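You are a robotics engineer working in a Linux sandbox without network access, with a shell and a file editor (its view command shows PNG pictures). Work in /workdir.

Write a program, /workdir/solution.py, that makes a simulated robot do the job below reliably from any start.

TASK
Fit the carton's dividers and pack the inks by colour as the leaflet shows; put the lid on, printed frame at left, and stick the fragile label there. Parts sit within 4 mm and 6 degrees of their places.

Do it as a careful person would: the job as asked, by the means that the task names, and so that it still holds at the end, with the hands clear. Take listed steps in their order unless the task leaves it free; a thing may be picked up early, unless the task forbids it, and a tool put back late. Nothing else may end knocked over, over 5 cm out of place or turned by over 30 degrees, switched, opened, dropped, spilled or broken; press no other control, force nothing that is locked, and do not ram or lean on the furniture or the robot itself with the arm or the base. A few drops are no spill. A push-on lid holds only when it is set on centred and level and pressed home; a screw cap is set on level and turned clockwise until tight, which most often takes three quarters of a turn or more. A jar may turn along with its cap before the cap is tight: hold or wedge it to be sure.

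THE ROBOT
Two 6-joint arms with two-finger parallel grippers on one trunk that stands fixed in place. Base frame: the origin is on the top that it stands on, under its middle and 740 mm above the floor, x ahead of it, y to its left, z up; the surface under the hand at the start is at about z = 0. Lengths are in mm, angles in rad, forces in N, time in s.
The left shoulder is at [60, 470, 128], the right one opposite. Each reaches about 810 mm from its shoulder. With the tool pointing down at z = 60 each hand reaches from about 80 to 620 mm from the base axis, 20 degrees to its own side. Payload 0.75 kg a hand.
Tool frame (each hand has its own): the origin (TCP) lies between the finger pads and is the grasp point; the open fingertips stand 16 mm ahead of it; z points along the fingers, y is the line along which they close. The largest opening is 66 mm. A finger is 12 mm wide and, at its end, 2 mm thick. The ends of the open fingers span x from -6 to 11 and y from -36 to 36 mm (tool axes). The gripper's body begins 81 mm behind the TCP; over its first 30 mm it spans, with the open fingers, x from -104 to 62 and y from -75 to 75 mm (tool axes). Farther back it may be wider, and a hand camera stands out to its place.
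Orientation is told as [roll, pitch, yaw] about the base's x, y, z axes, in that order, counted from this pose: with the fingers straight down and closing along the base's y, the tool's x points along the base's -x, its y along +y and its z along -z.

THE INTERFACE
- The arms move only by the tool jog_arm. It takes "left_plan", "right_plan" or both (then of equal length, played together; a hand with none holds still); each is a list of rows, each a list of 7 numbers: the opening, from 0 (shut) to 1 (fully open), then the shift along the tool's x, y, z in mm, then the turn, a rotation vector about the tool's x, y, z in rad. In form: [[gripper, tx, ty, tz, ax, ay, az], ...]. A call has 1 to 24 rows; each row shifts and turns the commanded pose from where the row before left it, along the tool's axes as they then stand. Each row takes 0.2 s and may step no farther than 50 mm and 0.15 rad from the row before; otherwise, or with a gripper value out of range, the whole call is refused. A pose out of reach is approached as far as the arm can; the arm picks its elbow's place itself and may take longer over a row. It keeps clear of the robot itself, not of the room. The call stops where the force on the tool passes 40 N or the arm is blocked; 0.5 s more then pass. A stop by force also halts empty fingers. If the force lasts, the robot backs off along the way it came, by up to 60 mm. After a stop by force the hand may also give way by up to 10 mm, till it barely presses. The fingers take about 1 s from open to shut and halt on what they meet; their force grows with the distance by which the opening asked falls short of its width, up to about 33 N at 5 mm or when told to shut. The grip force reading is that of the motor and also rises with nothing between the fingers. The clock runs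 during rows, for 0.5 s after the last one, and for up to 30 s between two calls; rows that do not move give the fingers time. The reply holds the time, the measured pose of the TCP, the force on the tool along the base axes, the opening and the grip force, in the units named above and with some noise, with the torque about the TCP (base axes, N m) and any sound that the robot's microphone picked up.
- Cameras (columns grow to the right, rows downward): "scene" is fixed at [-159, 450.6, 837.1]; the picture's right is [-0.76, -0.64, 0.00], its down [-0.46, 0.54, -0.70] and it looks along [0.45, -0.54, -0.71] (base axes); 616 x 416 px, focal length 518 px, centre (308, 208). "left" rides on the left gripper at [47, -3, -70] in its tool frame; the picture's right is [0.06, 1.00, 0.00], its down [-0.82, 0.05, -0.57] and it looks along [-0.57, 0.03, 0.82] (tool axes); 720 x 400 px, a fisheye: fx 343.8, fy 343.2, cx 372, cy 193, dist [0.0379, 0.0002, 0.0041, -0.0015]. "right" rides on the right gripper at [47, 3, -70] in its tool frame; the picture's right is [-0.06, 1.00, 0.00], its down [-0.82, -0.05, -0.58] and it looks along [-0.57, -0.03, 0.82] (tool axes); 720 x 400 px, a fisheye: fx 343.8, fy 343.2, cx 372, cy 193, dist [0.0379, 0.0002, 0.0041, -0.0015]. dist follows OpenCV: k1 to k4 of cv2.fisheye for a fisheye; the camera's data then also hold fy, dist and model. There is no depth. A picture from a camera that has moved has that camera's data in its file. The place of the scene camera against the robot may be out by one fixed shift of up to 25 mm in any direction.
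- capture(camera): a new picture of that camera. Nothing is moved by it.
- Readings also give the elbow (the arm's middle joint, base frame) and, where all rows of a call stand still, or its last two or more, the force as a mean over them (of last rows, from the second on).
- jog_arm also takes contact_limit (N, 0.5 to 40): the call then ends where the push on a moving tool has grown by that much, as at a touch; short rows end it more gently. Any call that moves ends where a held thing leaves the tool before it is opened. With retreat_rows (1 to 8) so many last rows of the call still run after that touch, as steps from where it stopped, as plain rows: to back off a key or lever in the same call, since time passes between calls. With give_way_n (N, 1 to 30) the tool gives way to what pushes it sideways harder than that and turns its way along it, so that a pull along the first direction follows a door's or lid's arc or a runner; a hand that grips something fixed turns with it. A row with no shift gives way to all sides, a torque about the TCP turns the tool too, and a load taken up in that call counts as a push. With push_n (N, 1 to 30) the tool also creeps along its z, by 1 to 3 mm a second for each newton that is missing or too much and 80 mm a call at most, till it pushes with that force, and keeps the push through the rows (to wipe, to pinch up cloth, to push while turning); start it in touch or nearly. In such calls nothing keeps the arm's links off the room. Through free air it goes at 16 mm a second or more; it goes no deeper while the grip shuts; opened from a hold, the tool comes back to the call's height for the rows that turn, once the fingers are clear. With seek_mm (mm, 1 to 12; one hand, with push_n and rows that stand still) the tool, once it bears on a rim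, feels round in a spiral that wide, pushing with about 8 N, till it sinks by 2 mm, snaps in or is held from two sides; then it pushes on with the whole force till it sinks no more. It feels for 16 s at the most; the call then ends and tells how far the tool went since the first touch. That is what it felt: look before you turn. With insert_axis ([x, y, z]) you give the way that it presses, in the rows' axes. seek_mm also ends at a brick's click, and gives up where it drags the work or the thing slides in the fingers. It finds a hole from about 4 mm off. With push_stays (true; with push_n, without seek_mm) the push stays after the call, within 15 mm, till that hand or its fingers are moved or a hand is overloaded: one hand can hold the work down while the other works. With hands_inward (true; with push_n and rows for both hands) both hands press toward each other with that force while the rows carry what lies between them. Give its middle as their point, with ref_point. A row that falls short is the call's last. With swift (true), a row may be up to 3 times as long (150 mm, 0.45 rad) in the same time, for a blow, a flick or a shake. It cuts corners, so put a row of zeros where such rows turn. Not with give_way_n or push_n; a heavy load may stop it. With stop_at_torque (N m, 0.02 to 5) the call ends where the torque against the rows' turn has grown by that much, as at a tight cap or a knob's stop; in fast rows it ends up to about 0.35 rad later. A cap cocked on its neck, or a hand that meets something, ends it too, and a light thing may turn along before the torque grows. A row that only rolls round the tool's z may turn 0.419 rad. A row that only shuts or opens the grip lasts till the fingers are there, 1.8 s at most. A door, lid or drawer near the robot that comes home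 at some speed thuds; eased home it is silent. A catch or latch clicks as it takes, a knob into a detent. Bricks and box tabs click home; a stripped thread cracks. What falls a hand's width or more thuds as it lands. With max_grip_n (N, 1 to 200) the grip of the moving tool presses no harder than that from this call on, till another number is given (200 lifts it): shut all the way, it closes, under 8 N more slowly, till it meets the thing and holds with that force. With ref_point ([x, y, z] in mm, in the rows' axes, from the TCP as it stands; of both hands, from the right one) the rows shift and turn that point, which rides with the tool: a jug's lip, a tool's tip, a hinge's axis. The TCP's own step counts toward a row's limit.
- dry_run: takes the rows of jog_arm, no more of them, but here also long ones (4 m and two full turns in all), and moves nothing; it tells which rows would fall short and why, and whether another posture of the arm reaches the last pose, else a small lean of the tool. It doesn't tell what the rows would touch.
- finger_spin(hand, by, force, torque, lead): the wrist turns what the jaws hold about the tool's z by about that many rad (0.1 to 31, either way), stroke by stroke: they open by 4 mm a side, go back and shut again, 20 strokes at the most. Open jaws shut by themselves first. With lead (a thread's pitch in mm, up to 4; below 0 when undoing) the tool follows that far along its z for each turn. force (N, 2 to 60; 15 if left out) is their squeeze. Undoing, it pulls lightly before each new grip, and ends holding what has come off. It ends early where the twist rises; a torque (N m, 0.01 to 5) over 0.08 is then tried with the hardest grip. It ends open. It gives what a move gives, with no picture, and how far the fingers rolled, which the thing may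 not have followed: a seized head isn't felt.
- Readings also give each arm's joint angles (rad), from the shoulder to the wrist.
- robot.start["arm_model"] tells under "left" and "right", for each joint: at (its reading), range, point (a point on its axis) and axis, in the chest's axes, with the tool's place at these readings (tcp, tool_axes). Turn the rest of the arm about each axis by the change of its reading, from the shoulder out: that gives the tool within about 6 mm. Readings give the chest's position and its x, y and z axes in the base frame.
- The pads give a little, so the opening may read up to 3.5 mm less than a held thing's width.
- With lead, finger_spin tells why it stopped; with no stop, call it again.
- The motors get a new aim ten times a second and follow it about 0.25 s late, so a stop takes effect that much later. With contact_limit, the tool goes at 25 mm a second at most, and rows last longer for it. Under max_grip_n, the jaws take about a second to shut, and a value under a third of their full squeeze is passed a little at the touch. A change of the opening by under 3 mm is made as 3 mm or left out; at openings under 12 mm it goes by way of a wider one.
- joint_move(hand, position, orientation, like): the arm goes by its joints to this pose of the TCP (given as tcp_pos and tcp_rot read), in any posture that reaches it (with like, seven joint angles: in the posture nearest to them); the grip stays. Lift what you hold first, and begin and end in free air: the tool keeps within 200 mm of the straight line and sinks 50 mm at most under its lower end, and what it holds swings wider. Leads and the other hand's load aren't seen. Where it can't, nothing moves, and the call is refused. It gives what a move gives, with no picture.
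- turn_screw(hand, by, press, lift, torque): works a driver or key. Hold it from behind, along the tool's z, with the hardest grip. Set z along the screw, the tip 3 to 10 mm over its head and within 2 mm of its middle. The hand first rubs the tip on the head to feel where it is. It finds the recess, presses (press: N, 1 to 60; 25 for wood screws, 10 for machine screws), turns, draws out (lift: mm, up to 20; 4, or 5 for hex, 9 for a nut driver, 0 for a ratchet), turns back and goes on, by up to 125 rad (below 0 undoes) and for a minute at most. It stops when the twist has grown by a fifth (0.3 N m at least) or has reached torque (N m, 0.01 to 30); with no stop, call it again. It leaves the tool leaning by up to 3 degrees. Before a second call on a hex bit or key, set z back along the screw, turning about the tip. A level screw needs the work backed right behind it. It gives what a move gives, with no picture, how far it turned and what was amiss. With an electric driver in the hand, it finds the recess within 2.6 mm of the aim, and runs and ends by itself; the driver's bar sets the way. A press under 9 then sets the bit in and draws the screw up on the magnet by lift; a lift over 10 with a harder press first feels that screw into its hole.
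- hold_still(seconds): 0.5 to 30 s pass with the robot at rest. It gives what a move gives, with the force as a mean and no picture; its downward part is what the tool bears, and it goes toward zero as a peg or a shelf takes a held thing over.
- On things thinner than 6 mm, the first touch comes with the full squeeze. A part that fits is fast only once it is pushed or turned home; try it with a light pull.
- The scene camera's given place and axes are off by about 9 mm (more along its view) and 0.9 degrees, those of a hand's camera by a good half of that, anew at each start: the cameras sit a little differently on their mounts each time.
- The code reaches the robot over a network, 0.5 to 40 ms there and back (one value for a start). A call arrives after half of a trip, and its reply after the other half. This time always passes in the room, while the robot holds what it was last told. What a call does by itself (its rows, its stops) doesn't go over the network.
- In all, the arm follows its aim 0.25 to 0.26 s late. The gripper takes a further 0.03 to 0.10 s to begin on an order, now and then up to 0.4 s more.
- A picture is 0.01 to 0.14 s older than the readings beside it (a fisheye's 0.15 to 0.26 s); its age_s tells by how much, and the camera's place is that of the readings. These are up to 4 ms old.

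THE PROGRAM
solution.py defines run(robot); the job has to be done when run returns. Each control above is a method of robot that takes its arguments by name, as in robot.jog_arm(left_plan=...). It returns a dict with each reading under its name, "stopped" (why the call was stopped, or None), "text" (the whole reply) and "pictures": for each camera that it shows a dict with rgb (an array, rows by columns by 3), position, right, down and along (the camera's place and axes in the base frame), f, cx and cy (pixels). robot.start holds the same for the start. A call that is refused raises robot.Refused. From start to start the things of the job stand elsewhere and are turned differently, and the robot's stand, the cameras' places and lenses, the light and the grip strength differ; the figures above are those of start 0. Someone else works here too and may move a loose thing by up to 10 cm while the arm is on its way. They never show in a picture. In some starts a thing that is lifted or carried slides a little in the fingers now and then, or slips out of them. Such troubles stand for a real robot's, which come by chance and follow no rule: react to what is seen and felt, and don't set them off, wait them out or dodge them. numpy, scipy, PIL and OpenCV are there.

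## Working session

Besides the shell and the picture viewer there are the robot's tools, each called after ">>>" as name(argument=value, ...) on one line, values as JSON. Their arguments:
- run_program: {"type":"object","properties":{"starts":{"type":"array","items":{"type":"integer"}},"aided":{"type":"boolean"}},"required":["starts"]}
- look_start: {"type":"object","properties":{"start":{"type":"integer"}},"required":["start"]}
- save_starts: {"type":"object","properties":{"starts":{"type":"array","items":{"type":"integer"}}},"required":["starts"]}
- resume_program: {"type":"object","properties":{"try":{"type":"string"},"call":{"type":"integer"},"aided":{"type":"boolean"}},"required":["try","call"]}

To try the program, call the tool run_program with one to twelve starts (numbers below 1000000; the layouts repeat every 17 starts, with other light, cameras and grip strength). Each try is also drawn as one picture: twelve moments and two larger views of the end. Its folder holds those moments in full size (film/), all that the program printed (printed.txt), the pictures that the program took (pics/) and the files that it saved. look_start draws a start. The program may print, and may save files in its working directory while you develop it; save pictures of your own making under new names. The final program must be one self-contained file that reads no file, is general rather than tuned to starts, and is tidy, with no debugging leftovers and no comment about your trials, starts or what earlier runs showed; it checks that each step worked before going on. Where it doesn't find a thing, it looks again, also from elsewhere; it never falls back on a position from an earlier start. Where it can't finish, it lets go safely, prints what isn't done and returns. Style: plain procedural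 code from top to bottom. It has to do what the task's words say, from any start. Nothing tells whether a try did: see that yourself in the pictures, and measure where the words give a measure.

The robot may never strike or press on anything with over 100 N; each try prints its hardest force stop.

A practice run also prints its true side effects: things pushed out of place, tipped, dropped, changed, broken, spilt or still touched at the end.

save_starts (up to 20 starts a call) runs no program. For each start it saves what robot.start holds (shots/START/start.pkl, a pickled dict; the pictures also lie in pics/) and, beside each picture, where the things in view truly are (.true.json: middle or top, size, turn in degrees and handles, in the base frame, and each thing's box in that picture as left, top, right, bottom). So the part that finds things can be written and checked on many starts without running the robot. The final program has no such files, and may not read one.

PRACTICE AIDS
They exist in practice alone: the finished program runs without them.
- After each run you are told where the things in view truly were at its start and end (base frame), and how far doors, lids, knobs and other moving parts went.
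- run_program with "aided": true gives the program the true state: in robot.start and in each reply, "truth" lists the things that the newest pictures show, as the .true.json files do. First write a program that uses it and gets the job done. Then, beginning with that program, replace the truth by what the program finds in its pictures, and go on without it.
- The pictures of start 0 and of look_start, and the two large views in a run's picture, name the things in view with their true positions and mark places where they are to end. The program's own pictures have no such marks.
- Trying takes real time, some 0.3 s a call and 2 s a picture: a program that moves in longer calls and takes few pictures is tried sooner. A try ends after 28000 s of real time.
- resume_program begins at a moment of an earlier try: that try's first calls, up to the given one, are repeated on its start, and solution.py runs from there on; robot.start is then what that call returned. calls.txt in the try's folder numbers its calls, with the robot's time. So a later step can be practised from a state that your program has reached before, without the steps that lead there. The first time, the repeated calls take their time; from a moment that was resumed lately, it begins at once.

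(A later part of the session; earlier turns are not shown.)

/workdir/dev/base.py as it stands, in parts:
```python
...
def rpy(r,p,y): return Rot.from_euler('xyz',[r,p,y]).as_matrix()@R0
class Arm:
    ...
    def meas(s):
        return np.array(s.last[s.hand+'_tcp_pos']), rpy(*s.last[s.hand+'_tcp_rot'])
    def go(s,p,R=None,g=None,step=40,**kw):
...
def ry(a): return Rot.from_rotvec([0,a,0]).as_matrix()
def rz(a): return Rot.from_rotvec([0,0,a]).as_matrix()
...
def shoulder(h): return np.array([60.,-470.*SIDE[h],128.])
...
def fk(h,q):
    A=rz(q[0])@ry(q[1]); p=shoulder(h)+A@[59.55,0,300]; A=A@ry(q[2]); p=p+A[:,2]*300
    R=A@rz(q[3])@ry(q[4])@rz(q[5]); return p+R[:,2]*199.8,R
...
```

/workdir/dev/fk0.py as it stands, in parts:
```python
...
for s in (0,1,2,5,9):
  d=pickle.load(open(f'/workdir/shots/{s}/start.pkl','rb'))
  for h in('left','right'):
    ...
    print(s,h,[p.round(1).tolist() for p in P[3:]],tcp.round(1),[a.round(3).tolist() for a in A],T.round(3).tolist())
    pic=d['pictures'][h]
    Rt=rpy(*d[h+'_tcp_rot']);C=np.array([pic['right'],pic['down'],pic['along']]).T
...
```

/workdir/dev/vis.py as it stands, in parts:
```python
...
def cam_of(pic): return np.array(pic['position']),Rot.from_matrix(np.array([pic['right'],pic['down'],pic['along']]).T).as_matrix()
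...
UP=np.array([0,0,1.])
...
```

View /workdir/view/a.png

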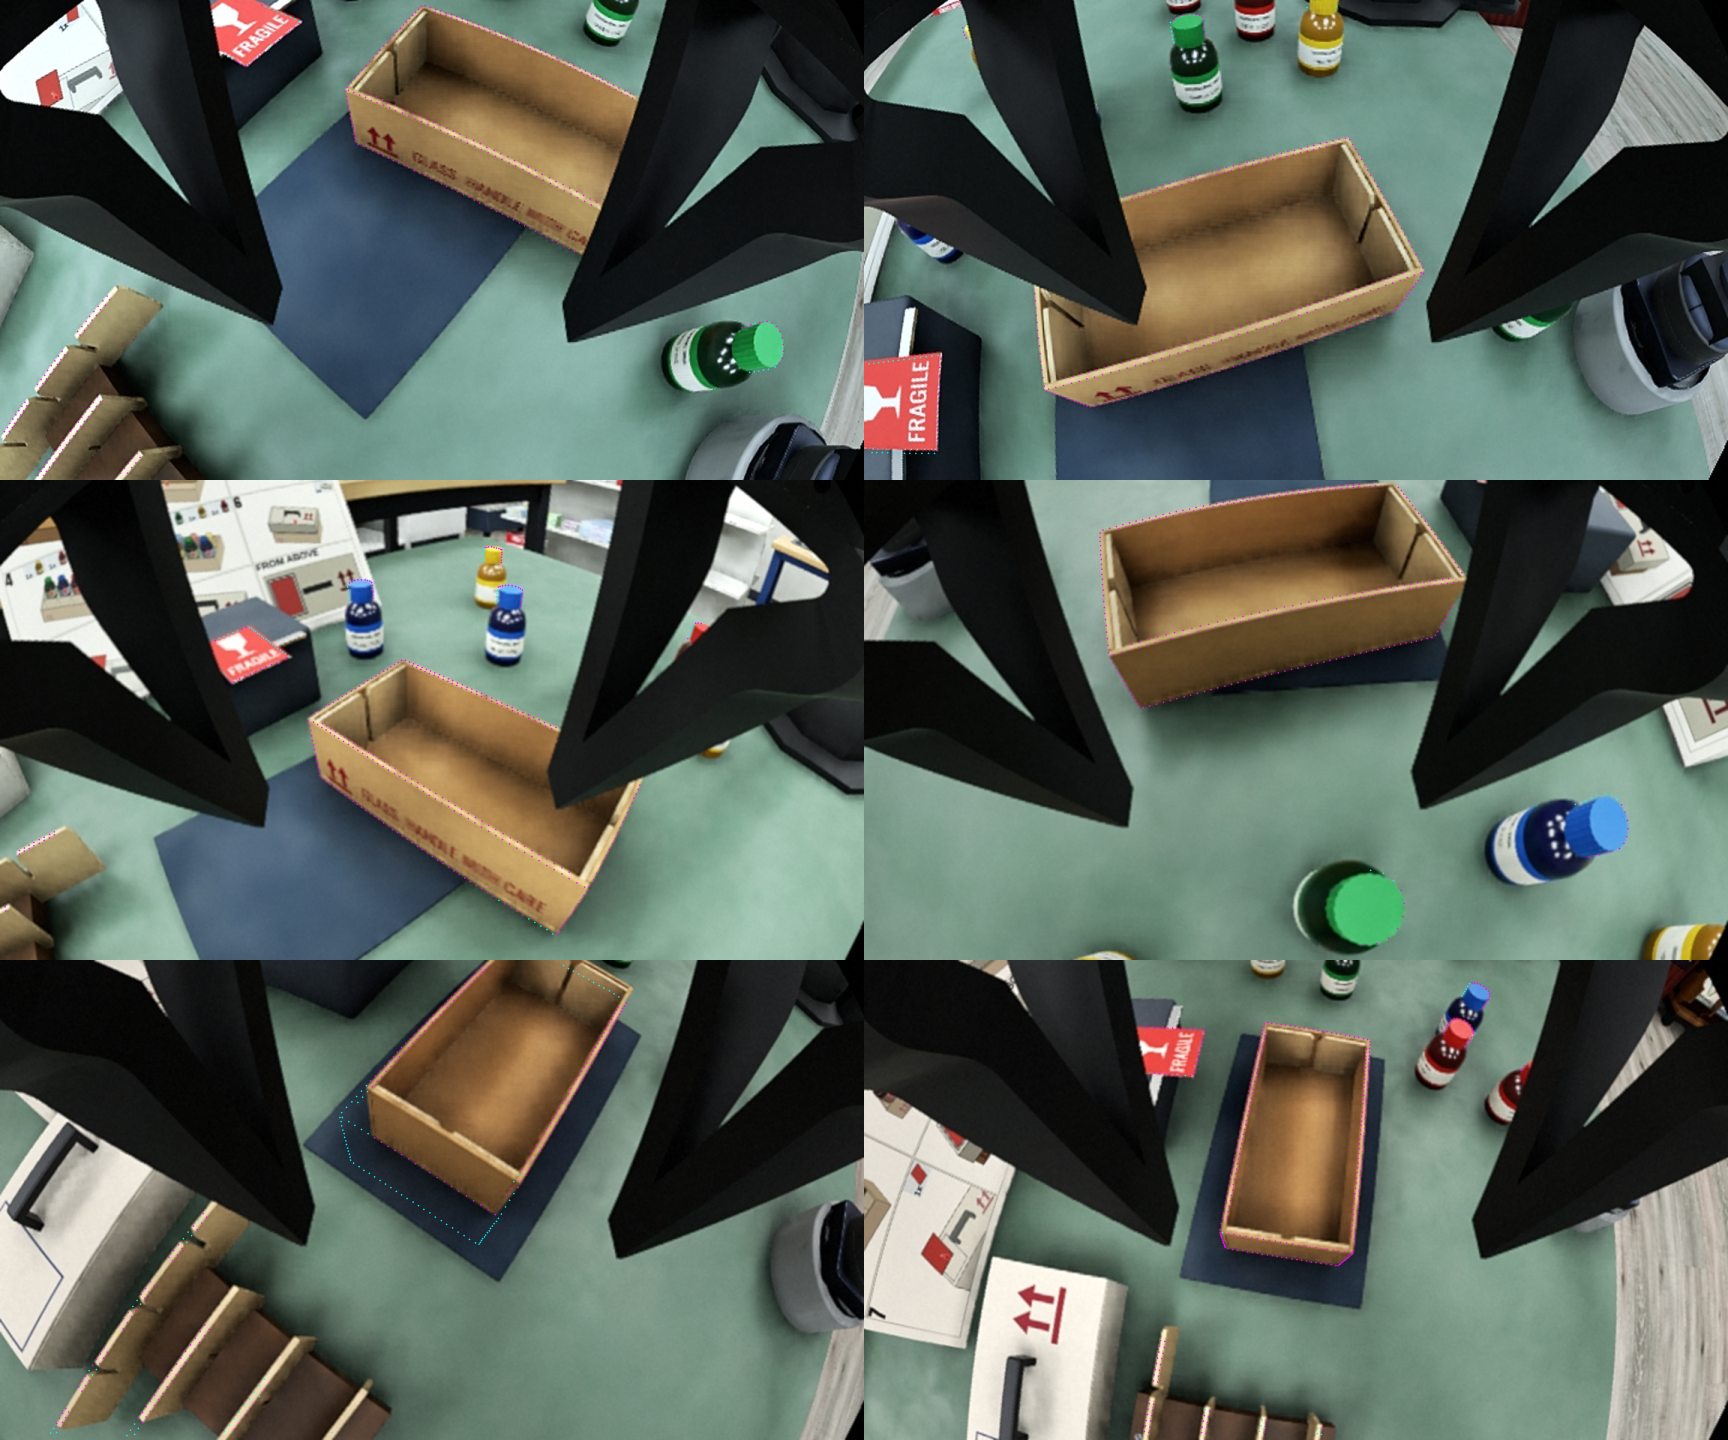

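```bash
cd /workdir; cat > dev/t3.py <<'E'
import pickle,sys
from vis import *
from scipy.optimize import least_squares
np.set_printoptions(precision=2,suppress=True,linewidth=200)
F=pickle.load(open('fits.pkl','rb'))
def rv(v): return Rot.from_rotvec(v).as_matrix()
def torques(h,q):
    A=rz(q[0])@ry(q[1]); s=shoulder(h); e=s+A@[59.55,0,300]; B=A@ry(q[2]); w=e+B[:,2]*300; Cc=B@rz(q[3]); D=Cc@ry(q[4]); R=D@rz(q[5]); 
    ms=[(0.8,s+(e-s)*.7,1),(0.4,e+(w-e)*.5,2),(0.4,e+(w-e)*.85,3),(1.0,w+R[:,2]*90-R[:,0]*10,5)]
    ax=[(s,UP),(s,A[:,1]),(e,A[:,1]),(w,B[:,2]),(w,Cc[:,1]),(w,R[:,2])]
    return np.array([sum(np.cross(p-ax[j][0],[0,0,-9.81*m])@ax[j][1] for m,p,k in ms if k>=j)/1000 for j in range(6)])
blocks=dict(mount=6,off=6,base=6,shift=3,rotw=3,sag=6,gain=6,play=6)
def model(h,x,P):
    g=lambda k:P.get(k,np.zeros(blocks[k]))
    q=x['q']; p0,R0_=fk(h,q)
    qq=q+g('off')*.01+g('sag')*.01*x['tau']+g('gain')*.01*(q-[0,.3,1.3,0,1.6,0])+g('play')*.01*np.sign(x['cmd']-q)
    p,R=fk(h,qq)
    B=rv(g('base')[3:]*.01); p=shoulder(h)+B@(p-shoulder(h))+g('base')[:3]; R=B@R
    R=rv(g('rotw')*.01)@R; p=p+g('shift')
    ct=R0_.T@(x['c0']-p0); Ct=R0_.T@x['C0']
    return p+R@(ct+g('mount')[:3]),R@rv(g('mount')[3:]*.01)@Ct,p-p0
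for use in(['mount','off'],['mount','rotw','shift'],['mount','off','shift'],['mount','off','base'],['mount','off','shift','sag'],['mount','off','shift','gain'],['mount','off','shift','play'],['mount','off','base','sag','gain','play']):
  print('==',use)
  for (s,h),L in F.items():
    L=[x for x in L if x['ng']>.82*x['nv'] and x['ng']>200]
    for x in L: x['tau']=torques(h,x['q']); x['W']=np.linalg.cholesky(np.linalg.inv(np.linalg.inv(x['H'])*1+np.diag([.3**2]*3+[.001**2]*3))).T
    def unpack(v):
        P={};i=0
        for k in use: P[k]=v[i:i+blocks[k]];i+=blocks[k]
        return P
    def errs(v):
        P=unpack(v);o=[]
        for x in L:
            c,C,_=model(h,x,P);o.append(np.r_[c-x['c'],Rot.from_matrix(C@x['C'].T).as_rotvec()])
        return np.array(o)
    def res(v): return np.r_[np.concatenate([x['W']@e for x,e in zip(L,errs(v))]),v/5]
    r=least_squares(res,np.zeros(sum(blocks[k] for k in use)),loss='soft_l1',f_scale=2,max_nfev=25);e=errs(r.x)
    d=np.array([model(h,x,unpack(r.x))[2] for x in L])
    print(s,h,len(L),'cost %.0f'%r.cost,'mm',e[:,:3].std(0),'deg',np.degrees(e[:,3:].std(0)),'tcp',d.mean(0),d.std(0),*( [unpack(r.x)] if len(use)<5 and 'shift' in use else []))
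E
cd dev; time timeout 550 python3 t3.py | sed 's/array//g; s/  */ /g'
```

```text
== ['mount', 'off']
0 left 27 cost 125 mm [1.51 0.69 0.9 ] deg [0.14 0.25 0.18] tcp [-2.42 -4.95 3.99] [0.85 0.39 1.31]
0 right 28 cost 130 mm [1.05 0.71 0.53] deg [0.13 0.2 0.14] tcp [ 3.98 -1.26 -0.67] [1.2 0.97 1.71]
6 left 28 cost 233 mm [1.22 1.29 1.31] deg [0.24 0.36 0.14] tcp [0.82 6.37 2.48] [2.3 1.46 1.16]
6 right 28 cost 211 mm [0.89 1.3 0.89] deg [0.18 0.22 0.12] tcp [ 2.62 -6.13 -1.92] [1.12 0.89 1.03]
== ['mount', 'rotw', 'shift']
0 left 27 cost 411 mm [1.96 0.5 1.29] deg [0.12 0.43 0.49] tcp [-3.48 -4.33 3.54] [0. 0. 0.] {'mount': ([-4.42, 1.73, 3.2 , 0.48, -0.22, 1.04]), 'rotw': ([-4.76, 1.77, 2.15]), 'shift': ([-3.48, -4.33, 3.54])}
0 right 28 cost 537 mm [1.69 0.79 1.73] deg [0.19 0.34 0.41] tcp [ 4.45 -0.78 -2.32] [0. 0. 0.] {'mount': ([-4.24, -2.65, -0.54, -1.49, -0.13, 1.55]), 'rotw': ([-4.23, -3.1 , 5.9 ]), 'shift': ([ 4.45, -0.78, -2.32])}
6 left 28 cost 741 mm [1.56 2.13 1.64] deg [0.44 0.34 0.55] tcp [2.22 6.67 7.51] [0. 0. 0.] {'mount': ([-0.3 , 14.1 , 16.48, -1.14, -0.22, 10.25]), 'rotw': ([0.93, 5.78, 2.65]), 'shift': ([2.22, 6.67, 7.51])}
6 right 28 cost 517 mm [0.98 0.96 1.19] deg [0.4 0.31 0.41] tcp [ 3.81 -5.55 3.83] [0. 0. 0.] {'mount': ([-8.88, -2.37, -1.33, 0.01, -0.22, -0.35]), 'rotw': ([-4.27, 2.34, 1.69]), 'shift': ([ 3.81, -5.55, 3.83])}
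== ['mount', 'off', 'shift']
0 left 27 cost 90 mm [1.42 0.46 0.81] deg [0.13 0.23 0.18] tcp [-3.04 -4.85 3.72] [0.9 0.3 1.3] {'mount': ([-3.32, 2.22, 3.83, 1.05, -0.91, -0.1 ]), 'off': ([ 1.14, -0.58, 0.25, -3.45, -2.75, 0.59]), 'shift': ([-4.18, -0.01, 1.72])}
0 right 28 cost 81 mm [0.9 0.47 0.46] deg [0.12 0.19 0.13] tcp [ 4.19 -0.75 0. ] [1.24 0.83 1.65] {'mount': ([-4.91, -2.67, 1.76, -0.34, -0.03, -0.92]), 'off': ([ 1.3 , 0.96, -0.57, -4.69, 1.57, -1.53]), 'shift': ([1.3 , 2.44, 1.57])}
6 left 28 cost 122 mm [0.95 1.12 1.04] deg [0.21 0.27 0.14] tcp [1.58 6.98 2.5 ] [1.28 2.01 1.44] {'mount': ([ 0.74, 10.93, 11.21, -0.57, 0.8 , 2.2 ]), 'off': ([ 1.19, -0.91, -0.12, -4.33, 4.07, 6.74]), 'shift': ([ 8.61, 1.93, -2.63])}
6 right 28 cost 94 mm [0.75 0.73 0.74] deg [0.16 0.22 0.12] tcp [ 3.69 -5.32 0.13] [1.16 0.79 0.94] {'mount': ([-8.26, -2.42, -4.95, 0.16, 0.26, -0.4 ]), 'off': ([-0.27, 0.9 , -0.58, -0.07, 4.29, -1.65]), 'shift': ([5.83, 1.25, 1.59])}
== ['mount', 'off', 'base']
0 left 27 cost 83 mm [1.46 0.42 0.75] deg [0.12 0.24 0.19] tcp [-2.99 -4.78 3.55] [0.87 0.33 1.26]
0 right 28 cost 75 mm [0.91 0.48 0.44] deg [0.12 0.18 0.13] tcp [ 4.16 -0.69 -0.12] [1.26 0.77 1.64]
6 left 28 cost 96 mm [0.89 1.13 0.78] deg [0.22 0.25 0.15] tcp [1.76 6.89 3.19] [1.37 1.84 1.4 ]
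6 right 28 cost 84 mm [0.76 0.74 0.71] deg [0.16 0.2 0.11] tcp [ 3.53 -5.33 -0.13] [1.16 0.88 0.97]
== ['mount', 'off', 'shift', 'sag']
0 left 27 cost 88 mm [1.43 0.46 0.78] deg [0.13 0.23 0.18] tcp [-3.07 -4.92 3.17] [0.87 0.34 1.34] {'mount': ([-3.23, 2.26, 3.28, 1.07, -0.91, -0.07]), 'off': ([ 1.14, -0.49, 1.51, -3.43, -2.73, 0.56]), 'shift': ([-4.21, -0.07, 1.12]), 'sag': ([ 0. , -0.01, -0.28, -0.22, -0.04, -0.17])}
0 right 28 cost 78 mm [0.89 0.43 0.44] deg [0.11 0.18 0.13] tcp [ 4.16 -0.65 1.37] [1.22 0.95 1.66] {'mount': ([-5.02, -2.62, 3.16, -0.34, -0.04, -0.81]), 'off': ([ 1.3 , 0.97, -0.67, -4.7 , 1.57, -1.63]), 'shift': ([1.25, 2.53, 3.06]), 'sag': ([-0. , 0. , 0.02, 0.69, 0.51, -1.81])}
6 left 28 cost 112 mm [0.94 1.13 0.87] deg [0.21 0.27 0.14] tcp [1.57 6.94 2.09] [1.29 2.02 1.43] {'mount': ([ 0.81, 10.97, 10.81, -0.63, 0.76, 2.28]), 'off': ([ 1.23, -0.57, 5.22, -4.37, 4.01, 6.69]), 'shift': ([ 8.53, 1.87, -2.76]), 'sag': ([-0. , -0.04, -1.18, -0.02, 0.56, 0.35])}
6 right 28 cost 92 mm [0.75 0.72 0.7 ] deg [0.15 0.21 0.12] tcp [ 3.71 -5.29 0.14] [1.23 0.82 0.89] {'mount': ([-8.23, -2.41, -4.95, 0.14, 0.28, -0.36]), 'off': ([-0.23, 0.51, 0.86, -0.08, 4.39, -1.65]), 'shift': ([6.24, 1.6 , 0.96]), 'sag': ([ 0. , 0.02, -0.3 , 0.02, 0.36, -0.74])}
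== ['mount', 'off', 'shift', 'gain']
0 left 27 cost 87 mm [1.44 0.44 0.8 ] deg [0.13 0.23 0.17] tcp [-3.09 -4.74 3.95] [0.97 0.33 1.29] {'mount': ([-3.44, 2.3 , 4.05, 1.06, -0.93, -0.02]), 'off': ([ 1.73, -0.94, 0.29, -3.43, -2.43, 0.53]), 'shift': ([-4.07, -0.76, 0.47]), 'gain': ([ 0.49, 0.12, -0.04, 0.32, -0.1 , 0.06])}
0 right 28 cost 71 mm [0.9 0.44 0.45] deg [0.12 0.18 0.1 ] tcp [ 4.32 -0.64 0.08] [1.27 0.78 1.64] {'mount': ([-4.72, -2.66, 1.84, -0.3 , -0.01, -1. ]), 'off': ([ 1.42, 0.92, -0.47, -4.66, 1.52, -1.51]), 'shift': ([1.3 , 2.65, 1.74]), 'gain': ([-0.17, -0.17, -0.18, -0.35, -0.18, 0.07])}
6 left 28 cost 116 mm [0.99 1.1 1.02] deg [0.21 0.28 0.13] tcp [1.51 7.11 2.46] [1.16 1.92 1.51] {'mount': ([ 0.49, 11. , 11.14, -0.53, 0.81, 2.28]), 'off': ([ 1.66, -1.06, 0.02, -4.31, 4.08, 6.74]), 'shift': ([ 8.55, 1.56, -2.89]), 'gain': ([ 0.4 , -0.04, -0.03, 0.23, 0.12, 0.01])}
6 right 28 cost 92 mm [0.74 0.71 0.7 ] deg [0.15 0.21 0.12] tcp [ 3.74 -5.26 0.65] [1.19 0.76 0.95] {'mount': ([-8.28, -2.36, -4.44, 0.14, 0.28, -0.24]), 'off': ([-0.34, 0.61, -0.53, -0.07, 4.51, -1.74]), 'shift': ([6.48, 1.7 , 1.08]), 'gain': ([ 0.12, 0.27, 0.06, -0.12, -0.1 , 0.04])}
== ['mount', 'off', 'shift', 'play']
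0 left 27 cost 88 mm [1.41 0.47 0.8 ] deg [0.13 0.22 0.17] tcp [-3.04 -4.86 3.66] [0.9 0.29 1.32] {'mount': ([-3.3 , 2.23, 3.76, 1.06, -0.91, -0.08]), 'off': ([ 1.13, -0.59, 0.29, -1.72, -2.76, 0.57]), 'shift': ([-4.13, -0.05, 1.68]), 'play': ([ 0. , 0.02, 0.02, 1.72, 0.01, -0.03])}
0 right 28 cost 78 mm [0.92 0.46 0.47] deg [0.12 0.19 0.12] tcp [ 4.21 -0.73 -0.05] [1.23 0.82 1.63] {'mount': ([-4.87, -2.68, 1.71, -0.34, -0.03, -0.9 ]), 'off': ([ 1.29, 0.97, -0.6 , -2.34, 1.59, -1.53]), 'shift': ([1.27, 2.45, 1.47]), 'play': ([-0.01, -0.01, 0.01, -2.34, -0. , 0.05])}
6 left 28 cost 121 mm [0.95 1.12 1.03] deg [0.2 0.27 0.14] tcp [1.58 6.98 2.53] [1.28 2. 1.44] {'mount': ([ 0.74, 10.9 , 11.24, -0.57, 0.79, 2.09]), 'off': ([ 1.22, -0.86, -0.16, -4.33, 4.09, 6.89]), 'shift': ([ 8.47, 1.97, -2.47]), 'play': ([ 0.01, -0.02, -0.03, -0. , -0.04, 0.03])}
6 right 28 cost 92 mm [0.74 0.71 0.72] deg [0.16 0.21 0.11] tcp [ 3.71 -5.35 0.21] [1.15 0.81 0.94] {'mount': ([-8.29, -2.31, -4.89, 0.17, 0.28, -0.26]), 'off': ([-0.25, 0.84, -0.51, -0.05, 4.25, -1.71]), 'shift': ([6.1 , 1.17, 1.67]), 'play': ([ 0.02, -0.02, -0.01, 0.02, -0. , -0.04])}
== ['mount', 'off', 'base', 'sag', 'gain', 'play']
0 left 27 cost 78 mm [1.45 0.44 0.71] deg [0.13 0.23 0.18] tcp [-2.98 -4.77 4.2 ] [0.93 0.35 1.32]
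0 right 28 cost 64 mm [0.9 0.48 0.42] deg [0.12 0.17 0.1 ] tcp [ 4.26 -0.65 -0.57] [1.26 0.68 1.64]
6 left 28 cost 86 mm [0.9 1.11 0.7 ] deg [0.21 0.25 0.14] tcp [1.71 7.03 3.24] [1.28 1.82 1.4 ]
6 right 28 cost 78 mm [0.74 0.72 0.68] deg [0.16 0.2 0.1 ] tcp [ 3.63 -5.26 0.87] [1.13 0.81 0.93]
real	1m1.981s
user	1m0.793s
sys	0m0.160s
```

```bash
cd /workdir
cat > solution.py <<'E'
import sys,signal
sys.path.insert(0,'/workdir/dev')
def run(robot):
    signal.alarm(600)
    from base import Arm,rpy,np
    np.set_printoptions(precision=3,suppress=True,linewidth=200)
    L=Arm(robot,'left'); R=Arm(robot,'right')
    R.go([300,-350,280])
    def s(r): print(r['stopped'],r['left_tcp_pos'],r['left_tcp_rot'],r['left_opening'],r['left_grasp_force'],r['left_wrist_force'])
    s(L.go([258,29,130],rpy(0,0,-1.57)))
    s(L.go([258,29,48],g=.7))
    s(L.go(L.p,g=0,max_grip_n=12)); robot.capture(camera='scene')
    s(L.go(L.p+[0,0,40],step=10)); robot.capture(camera='scene')
    s(L.go([240,130,88],rpy(0,0,0),step=10)); robot.capture(camera='scene')
    s(L.go([240,130,48],step=5)); 
    s(L.go(L.p,g=.5)); s(L.go(L.p+[0,0,100]))
E
```

```text
(no output)
```

>>> run_program(starts=[6], aided=true)

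```text
start 6: the program ran to its end; ended at 18 s after 12 calls; force stops 0; side effects: none; picture: runs/007_start6/film.png
truly, at the start (base frame, mm): shallow carton middle [303.0, 29.0, 31.0], turned -89.0 degrees; long divider middle [372.0, 285.0, 29.0], turned -90.0 degrees; short divider middle [334.0, 285.0, 29.0], turned -90.0 degrees; short divider middle [296.0, 285.0, 29.0], turned -90.0 degrees; short divider middle [258.0, 285.0, 29.0], turned -90.0 degrees; red ink bottle middle [99.0, -68.0, 39.0], turned 129.0 degrees; yellow ink bottle middle [335.0, -409.0, 39.0], turned -72.0 degrees; green ink bottle middle [126.0, -341.0, 39.0], turned 16.0 degrees; blue ink bottle middle [155.0, -150.0, 39.0], turned 163.0 degrees; green ink bottle middle [290.0, -185.0, 39.0], turned 127.0 degrees; blue ink bottle middle [477.0, -235.0, 39.0], turned 21.0 degrees; red ink bottle middle [179.0, -89.0, 39.0], turned 7.0 degrees; yellow ink bottle middle [372.0, -201.0, 39.0], turned 105.0 degrees; carton lid middle [467.0, 273.0, 38.0], turned -87.0 degrees; fragile label middle [430.0, -6.0, 75.0], turned -86.0 degrees; label feeder middle [476.0, -2.0, 38.0], turned -86.0 degrees
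truly, at the end (base frame, mm): shallow carton middle [251.0, 177.0, 30.0], turned -3.0 degrees; long divider middle [372.0, 285.0, 29.0], turned -90.0 degrees; short divider middle [334.0, 285.0, 29.0], turned -90.0 degrees; short divider middle [296.0, 285.0, 29.0], turned -90.0 degrees; short divider middle [258.0, 285.0, 29.0], turned -90.0 degrees; red ink bottle middle [99.0, -68.0, 39.0], turned 129.0 degrees; yellow ink bottle middle [335.0, -409.0, 39.0], turned -72.0 degrees; green ink bottle middle [126.0, -341.0, 39.0], turned 16.0 degrees; blue ink bottle middle [155.0, -150.0, 39.0], turned 163.0 degrees; green ink bottle middle [290.0, -185.0, 39.0], turned 127.0 degrees; blue ink bottle middle [477.0, -235.0, 39.0], turned 21.0 degrees; red ink bottle middle [179.0, -89.0, 39.0], turned 7.0 degrees; yellow ink bottle middle [372.0, -201.0, 39.0], turned 105.0 degrees; carton lid middle [467.0, 273.0, 38.0], turned -87.0 degrees; fragile label middle [430.0, -6.0, 75.0], turned -86.0 degrees; label feeder middle [476.0, -2.0, 38.0], turned -86.0 degrees
None [260.9, 28.6, 124.0] [0.0, 0.014, -1.555] 66.0 0.1 [2.7, -6.1, -0.3]
None [261.2, 28.2, 55.6] [0.009, -0.007, -1.564] 46.0 0.0 [0.9, 0.1, 1.0]
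None [259.2, 29.7, 51.4] [0.005, -0.003, -1.564] 2.5 13.8 [-1.2, 2.8, 2.0]
None [257.7, 32.2, 77.0] [-0.007, 0.026, -1.567] 2.2 13.1 [0.1, 0.1, -2.3]
None [239.2, 127.2, 86.2] [0.005, 0.003, -0.016] 2.2 13.2 [1.9, -3.4, -0.6]
None [239.9, 125.7, 55.1] [-0.018, -0.005, -0.007] 2.2 13.1 [0.8, -1.6, 1.8]
None [240.1, 126.6, 53.9] [-0.016, -0.009, -0.002] 33.4 0.1 [1.5, -1.1, 2.2]
None [237.3, 130.9, 140.8] [0.01, 0.005, -0.003] 33.4 0.1 [-0.5, -0.3, -1.9]
```

```bash
cd /workdir
cat > dev/t4.py <<'E'
import pickle,json
from vis import *
ims=[]
for s in range(17):
    d=pickle.load(open(f'/workdir/shots/{s}/start.pkl','rb'));p=d['pictures']['scene'];c,C=cam_of(p)
    res=2.6
    xs=np.arange(720,0,-res);ys=np.arange(500,-380,-res)
    X=(np.stack(np.broadcast_arrays(xs[:,None],ys[None,:],2),-1)-c)@C
    im=cv2.remap(p['rgb'],(X[...,:2]/X[...,2:]*p['f']+[p['cx'],p['cy']]).astype(np.float32),None,cv2.INTER_LINEAR)
    for x in range(100,720,100): im[int((720-x)/res),::3]=(255,255,0)
    for y in range(-300,500,100): im[::3 if y else 1,int((500-y)/res)]=(255,255,0)
    cv2.putText(im,str(s),(5,20),0,.7,(255,0,255),2);ims.append(im)
while len(ims)%5: ims.append(ims[0]*0)
cv2.imwrite('/workdir/view/a.png',np.vstack([np.hstack(ims[k:k+5]) for k in range(0,20,5)])[...,::-1])
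E
cd dev; timeout 100 python3 t4.py
```

```text
(no output)
```

View /workdir/view/a.png

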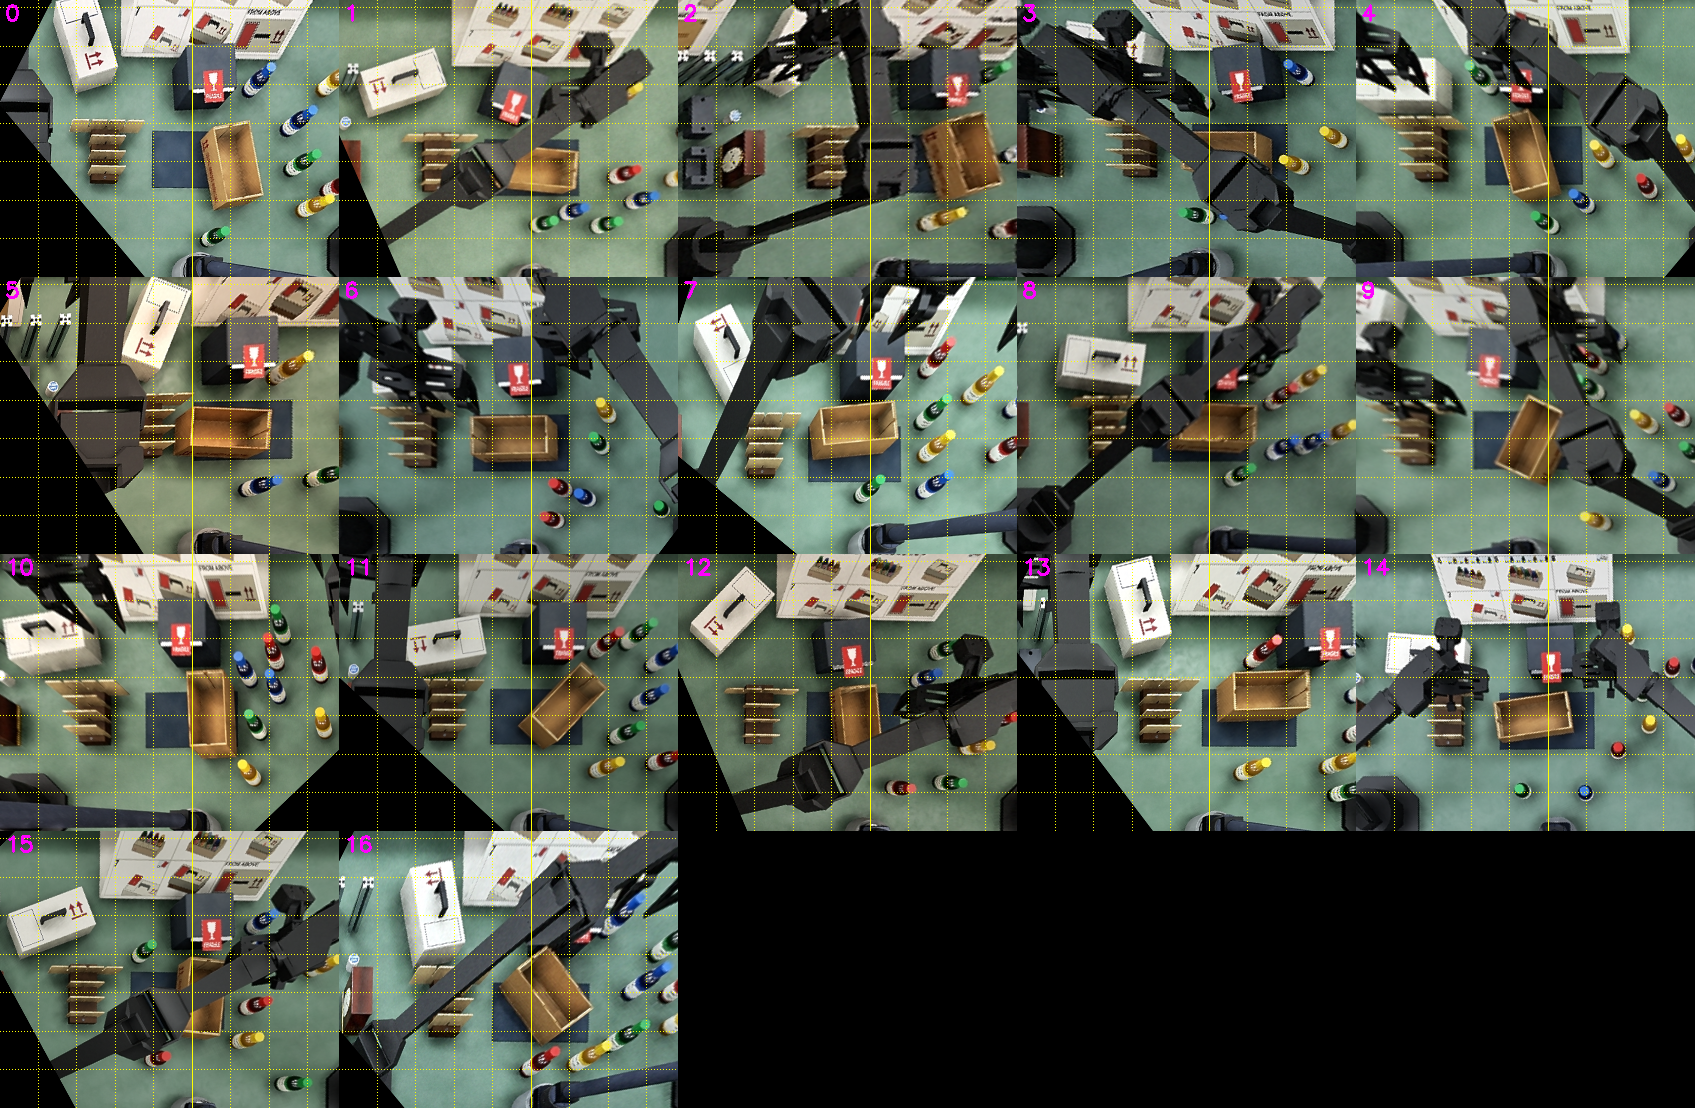

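```bash
cd /workdir
cat > solution.py <<'E'
import sys,signal,pickle
sys.path.insert(0,'/workdir/dev')
def run(robot):
    signal.alarm(900)
    from base import Arm,rpy,np,fk,ik,joints,Rot,SIDE,rz,ry,rx
    np.set_printoptions(precision=3,suppress=True,linewidth=200)
    A={h:Arm(robot,h) for h in('left','right')}
    for h in A: A[h].go(A[h].p+[0,0,40]); A[h].go([300,-400*SIDE[h],280],rpy(0,0,0))
    log=[]
    for h,p in(('left',[270,0,140]),('right',[300,-300,150])):
        a=A[h]; R=rpy(0,0,.5*SIDE[h]); a.go(p,R)
        r=robot.joint_move(hand=h,position=p,orientation=[0,0,.5*SIDE[h]]); print(r['text'][-600:]); a.last=r; print(ik(h,p,R)-ik(h,*a.meas()))
        q0=ik(h,p,R)
        for d in [0]+list(np.arange(1,9)*.005)+list(np.arange(7,-9,-1)*.005)+list(np.arange(-7,5)*.005)+[-.05,.05,-.05,.05,0,0,0]:
            q=q0+d*np.array([1,-1,1,1,1,1]); a.go(*fk(h,q)); log.append((h,q,ik(h,*a.meas()),a.last[h+'_wrist_force']))
        a.go([300,-400*SIDE[h],280],rpy(0,0,0))
    shots=[]
    A['right'].go([330,-170,170],rpy(0,-.75,np.pi/2))
    for p,R,g in(([300,90,200],rpy(0,0,0),1),([300,90,200],rpy(0,0,0),0),([300,90,200],rpy(0,0,-np.pi/2),0),([300,90,200],rpy(0,0,-np.pi/2),1),([300,90,200],rpy(0,0,.8),0.3)):
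        A['left'].go(p,R,g); r=robot.hold_still(seconds=1); shots.append((r,robot.capture(camera='right')['pictures']['right']))
    pickle.dump((log,shots),open('data.pkl','wb'))
E
```

```text
(no output)
```

>>> run_program(starts=[0,6])

```text
start 0: the program ran to its end; ended at 106 s after 114 calls; force stops 0; side effects: none; picture: runs/008_start0/film.png
truly, at the start (base frame, mm): shallow carton middle [272.0, -87.0, 31.0], turned -169.0 degrees; long divider middle [372.0, 235.0, 29.0], turned -90.0 degrees; short divider middle [334.0, 235.0, 29.0], turned -90.0 degrees; short divider middle [296.0, 235.0, 29.0], turned -90.0 degrees; short divider middle [258.0, 235.0, 29.0], turned -90.0 degrees; red ink bottle middle [299.0, -437.0, 39.0], turned 81.0 degrees; yellow ink bottle middle [173.0, -299.0, 39.0], turned -73.0 degrees; green ink bottle middle [92.0, -43.0, 39.0], turned 1.0 degrees; blue ink bottle middle [489.0, -151.0, 39.0], turned -26.0 degrees; green ink bottle middle [281.0, -265.0, 39.0], turned 112.0 degrees; blue ink bottle middle [388.0, -255.0, 39.0], turned 129.0 degrees; red ink bottle middle [225.0, -364.0, 39.0], turned -95.0 degrees; yellow ink bottle middle [494.0, -350.0, 39.0], turned -168.0 degrees; carton lid middle [585.0, 292.0, 38.0], turned -162.0 degrees; fragile label middle [442.0, -12.0, 75.0], turned -86.0 degrees; corner post middle [515.0, 472.0, 50.0], turned -90.0 degrees
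truly, at the end (base frame, mm): shallow carton middle [272.0, -87.0, 31.0], turned -169.0 degrees; long divider middle [372.0, 235.0, 29.0], turned -90.0 degrees; short divider middle [334.0, 235.0, 29.0], turned -90.0 degrees; short divider middle [296.0, 235.0, 29.0], turned -90.0 degrees; short divider middle [258.0, 235.0, 29.0], turned -90.0 degrees; red ink bottle middle [299.0, -437.0, 39.0], turned 81.0 degrees; yellow ink bottle middle [173.0, -299.0, 39.0], turned -73.0 degrees; green ink bottle middle [92.0, -43.0, 39.0], turned 1.0 degrees; blue ink bottle middle [489.0, -151.0, 39.0], turned -26.0 degrees; green ink bottle middle [281.0, -265.0, 39.0], turned 112.0 degrees; blue ink bottle middle [388.0, -255.0, 39.0], turned 129.0 degrees; red ink bottle middle [225.0, -364.0, 39.0], turned -95.0 degrees; yellow ink bottle middle [494.0, -350.0, 39.0], turned -168.0 degrees; carton lid middle [585.0, 292.0, 38.0], turned -162.0 degrees; fragile label middle [442.0, -12.0, 75.0], turned -86.0 degrees; label feeder middle [488.0, -9.0, 38.0], turned -86.0 degrees

left_wrist_force: [0.6, -3.1, 0.8]
left_moment: [0.04, 0.01, 0.06]
left_opening: 65.9
left_grasp_force: 0.1
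left_joint angles: [1.152, 0.597, 0.0, 1.016, -0.003, 1.548, 0.656]
left_elbow: [149.1, 270.9, 342.8]
right_tcp_pos: [299.2, -402.1, 279.4]
right_tcp_rot: [-0.004, 0.0, 0.002]
right_wrist_force: [1.7, 1.3, 1.6]
right_moment: [-0.02, 0.05, 0.02]
right_opening: 65.9
right_grasp_force: 0.0
right_joint angles: [0.279, -0.351, 0.0, 1.758, -0.003, 1.737, 0.276]
right_elbow: [14.9, -482.8, 429.9]
chest position: [0.1, -0.0, 127.9]
chest axes: [[1.0, 0.0, 0.0], [0.0, 1.0, 0.0], [0.0, 0.0, 1.0]]
[ 0.001 -0.015 -0.008 -0.005  0.003  0.007]

left_wrist_force: [0.4, -1.1, -1.2]
left_moment: [-0.02, -0.04, 0.03]
left_opening: 65.9
left_grasp_force: 0.1
left_joint angles: [0.286, -0.33, 0.0, 1.766, 0.0, 1.735, 0.288]
left_elbow: [20.9, 482.0, 431.0]
right_tcp_pos: [300.7, -300.8, 148.8]
right_tcp_rot: [-0.002, 0.001, 0.495]
right_wrist_force: [1.0, 1.1, 1.7]
right_moment: [-0.05, -0.06, -0.02]
right_opening: 65.9
right_grasp_force: 0.1
right_joint angles: [0.613, -0.173, 0.0, 2.032, 0.0, 1.285, 0.115]
right_elbow: [66.2, -466.0, 434.0]
chest position: [0.1, -0.0, 127.9]
chest axes: [[1.0, 0.0, 0.0], [0.0, 1.0, 0.0], [0.0, 0.0, 1.0]]
[ 0.002 -0.002 -0.002  0.002  0.003 -0.003]

start 6: the program ran to its end; ended at 108 s after 114 calls; force stops 0; side effects: none; picture: runs/008_start6/film.png
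truly, at the start (base frame, mm): shallow carton middle [303.0, 29.0, 31.0], turned -89.0 degrees; long divider middle [372.0, 285.0, 29.0], turned -90.0 degrees; short divider middle [334.0, 285.0, 29.0], turned -90.0 degrees; short divider middle [296.0, 285.0, 29.0], turned -90.0 degrees; short divider middle [258.0, 285.0, 29.0], turned -90.0 degrees; red ink bottle middle [99.0, -68.0, 39.0], turned 129.0 degrees; yellow ink bottle middle [335.0, -409.0, 39.0], turned -72.0 degrees; green ink bottle middle [126.0, -341.0, 39.0], turned 16.0 degrees; blue ink bottle middle [155.0, -150.0, 39.0], turned 163.0 degrees; green ink bottle middle [290.0, -185.0, 39.0], turned 127.0 degrees; blue ink bottle middle [477.0, -235.0, 39.0], turned 21.0 degrees; red ink bottle middle [179.0, -89.0, 39.0], turned 7.0 degrees; yellow ink bottle middle [372.0, -201.0, 39.0], turned 105.0 degrees; carton lid middle [467.0, 273.0, 38.0], turned -87.0 degrees; fragile label middle [430.0, -6.0, 75.0], turned -86.0 degrees; label feeder middle [476.0, -2.0, 38.0], turned -86.0 degrees
truly, at the end (base frame, mm): shallow carton middle [303.0, 29.0, 31.0], turned -89.0 degrees; long divider middle [372.0, 285.0, 29.0], turned -90.0 degrees; short divider middle [334.0, 285.0, 29.0], turned -90.0 degrees; short divider middle [296.0, 285.0, 29.0], turned -90.0 degrees; short divider middle [258.0, 285.0, 29.0], turned -90.0 degrees; red ink bottle middle [99.0, -68.0, 39.0], turned 129.0 degrees; yellow ink bottle middle [335.0, -409.0, 39.0], turned -72.0 degrees; green ink bottle middle [126.0, -341.0, 39.0], turned 16.0 degrees; blue ink bottle middle [155.0, -150.0, 39.0], turned 163.0 degrees; green ink bottle middle [290.0, -185.0, 39.0], turned 127.0 degrees; blue ink bottle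 middle [477.0, -235.0, 39.0], turned 21.0 degrees; red ink bottle middle [179.0, -89.0, 39.0], turned 7.0 degrees; yellow ink bottle middle [372.0, -201.0, 39.0], turned 105.0 degrees; carton lid middle [467.0, 273.0, 38.0], turned -87.0 degrees; fragile label middle [430.0, -6.0, 75.0], turned -86.0 degrees; label feeder middle [476.0, -2.0, 38.0], turned -86.0 degrees
 -0.494]
left_wrist_force: [-1.1, 3.3, 0.0]
left_moment: [-0.1, -0.02, 0.04]
left_opening: 66.0
left_grasp_force: 0.0
left_joint angles: [1.147, 0.593, 0.0, 1.014, -0.002, 1.55, 0.651]
left_elbow: [149.0, 272.0, 343.1]
right_tcp_pos: [301.0, -398.9, 279.7]
right_tcp_rot: [0.0, 0.0, 0.0]
right_wrist_force: [2.0, 0.9, 2.3]
right_moment: [0.0, 0.04, -0.02]
right_opening: 66.0
right_grasp_force: 0.0
right_joint angles: [0.286, -0.342, 0.0, 1.751, 0.0, 1.735, 0.288]
right_elbow: [17.0, -483.0, 431.0]
chest position: [-0.1, -0.1, 128.2]
chest axes: [[1.0, 0.0, 0.0], [0.0, 1.0, 0.0], [0.0, 0.0, 1.0]]
[-0.005 -0.01  -0.006 -0.001  0.001  0.001]
2]
left_wrist_force: [-0.7, -0.2, -2.1]
left_moment: [-0.01, -0.05, 0.03]
left_opening: 66.0
left_grasp_force: 0.0
left_joint angles: [0.284, -0.333, 0.0, 1.77, 0.002, 1.735, 0.284]
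left_elbow: [20.1, 482.2, 430.8]
right_tcp_pos: [300.3, -301.2, 148.9]
right_tcp_rot: [0.0, 0.003, 0.495]
right_wrist_force: [1.4, 0.2, 0.5]
right_moment: [0.03, 0.0, -0.02]
right_opening: 66.0
right_grasp_force: 0.1
right_joint angles: [0.613, -0.175, 0.0, 2.033, 0.0, 1.286, 0.115]
right_elbow: [65.1, -466.0, 434.1]
chest position: [-0.1, -0.1, 128.2]
chest axes: [[1.0, 0.0, 0.0], [0.0, 1.0, 0.0], [0.0, 0.0, 1.0]]
[ 0.004 -0.002 -0.002 -0.     0.001 -0.001]
```

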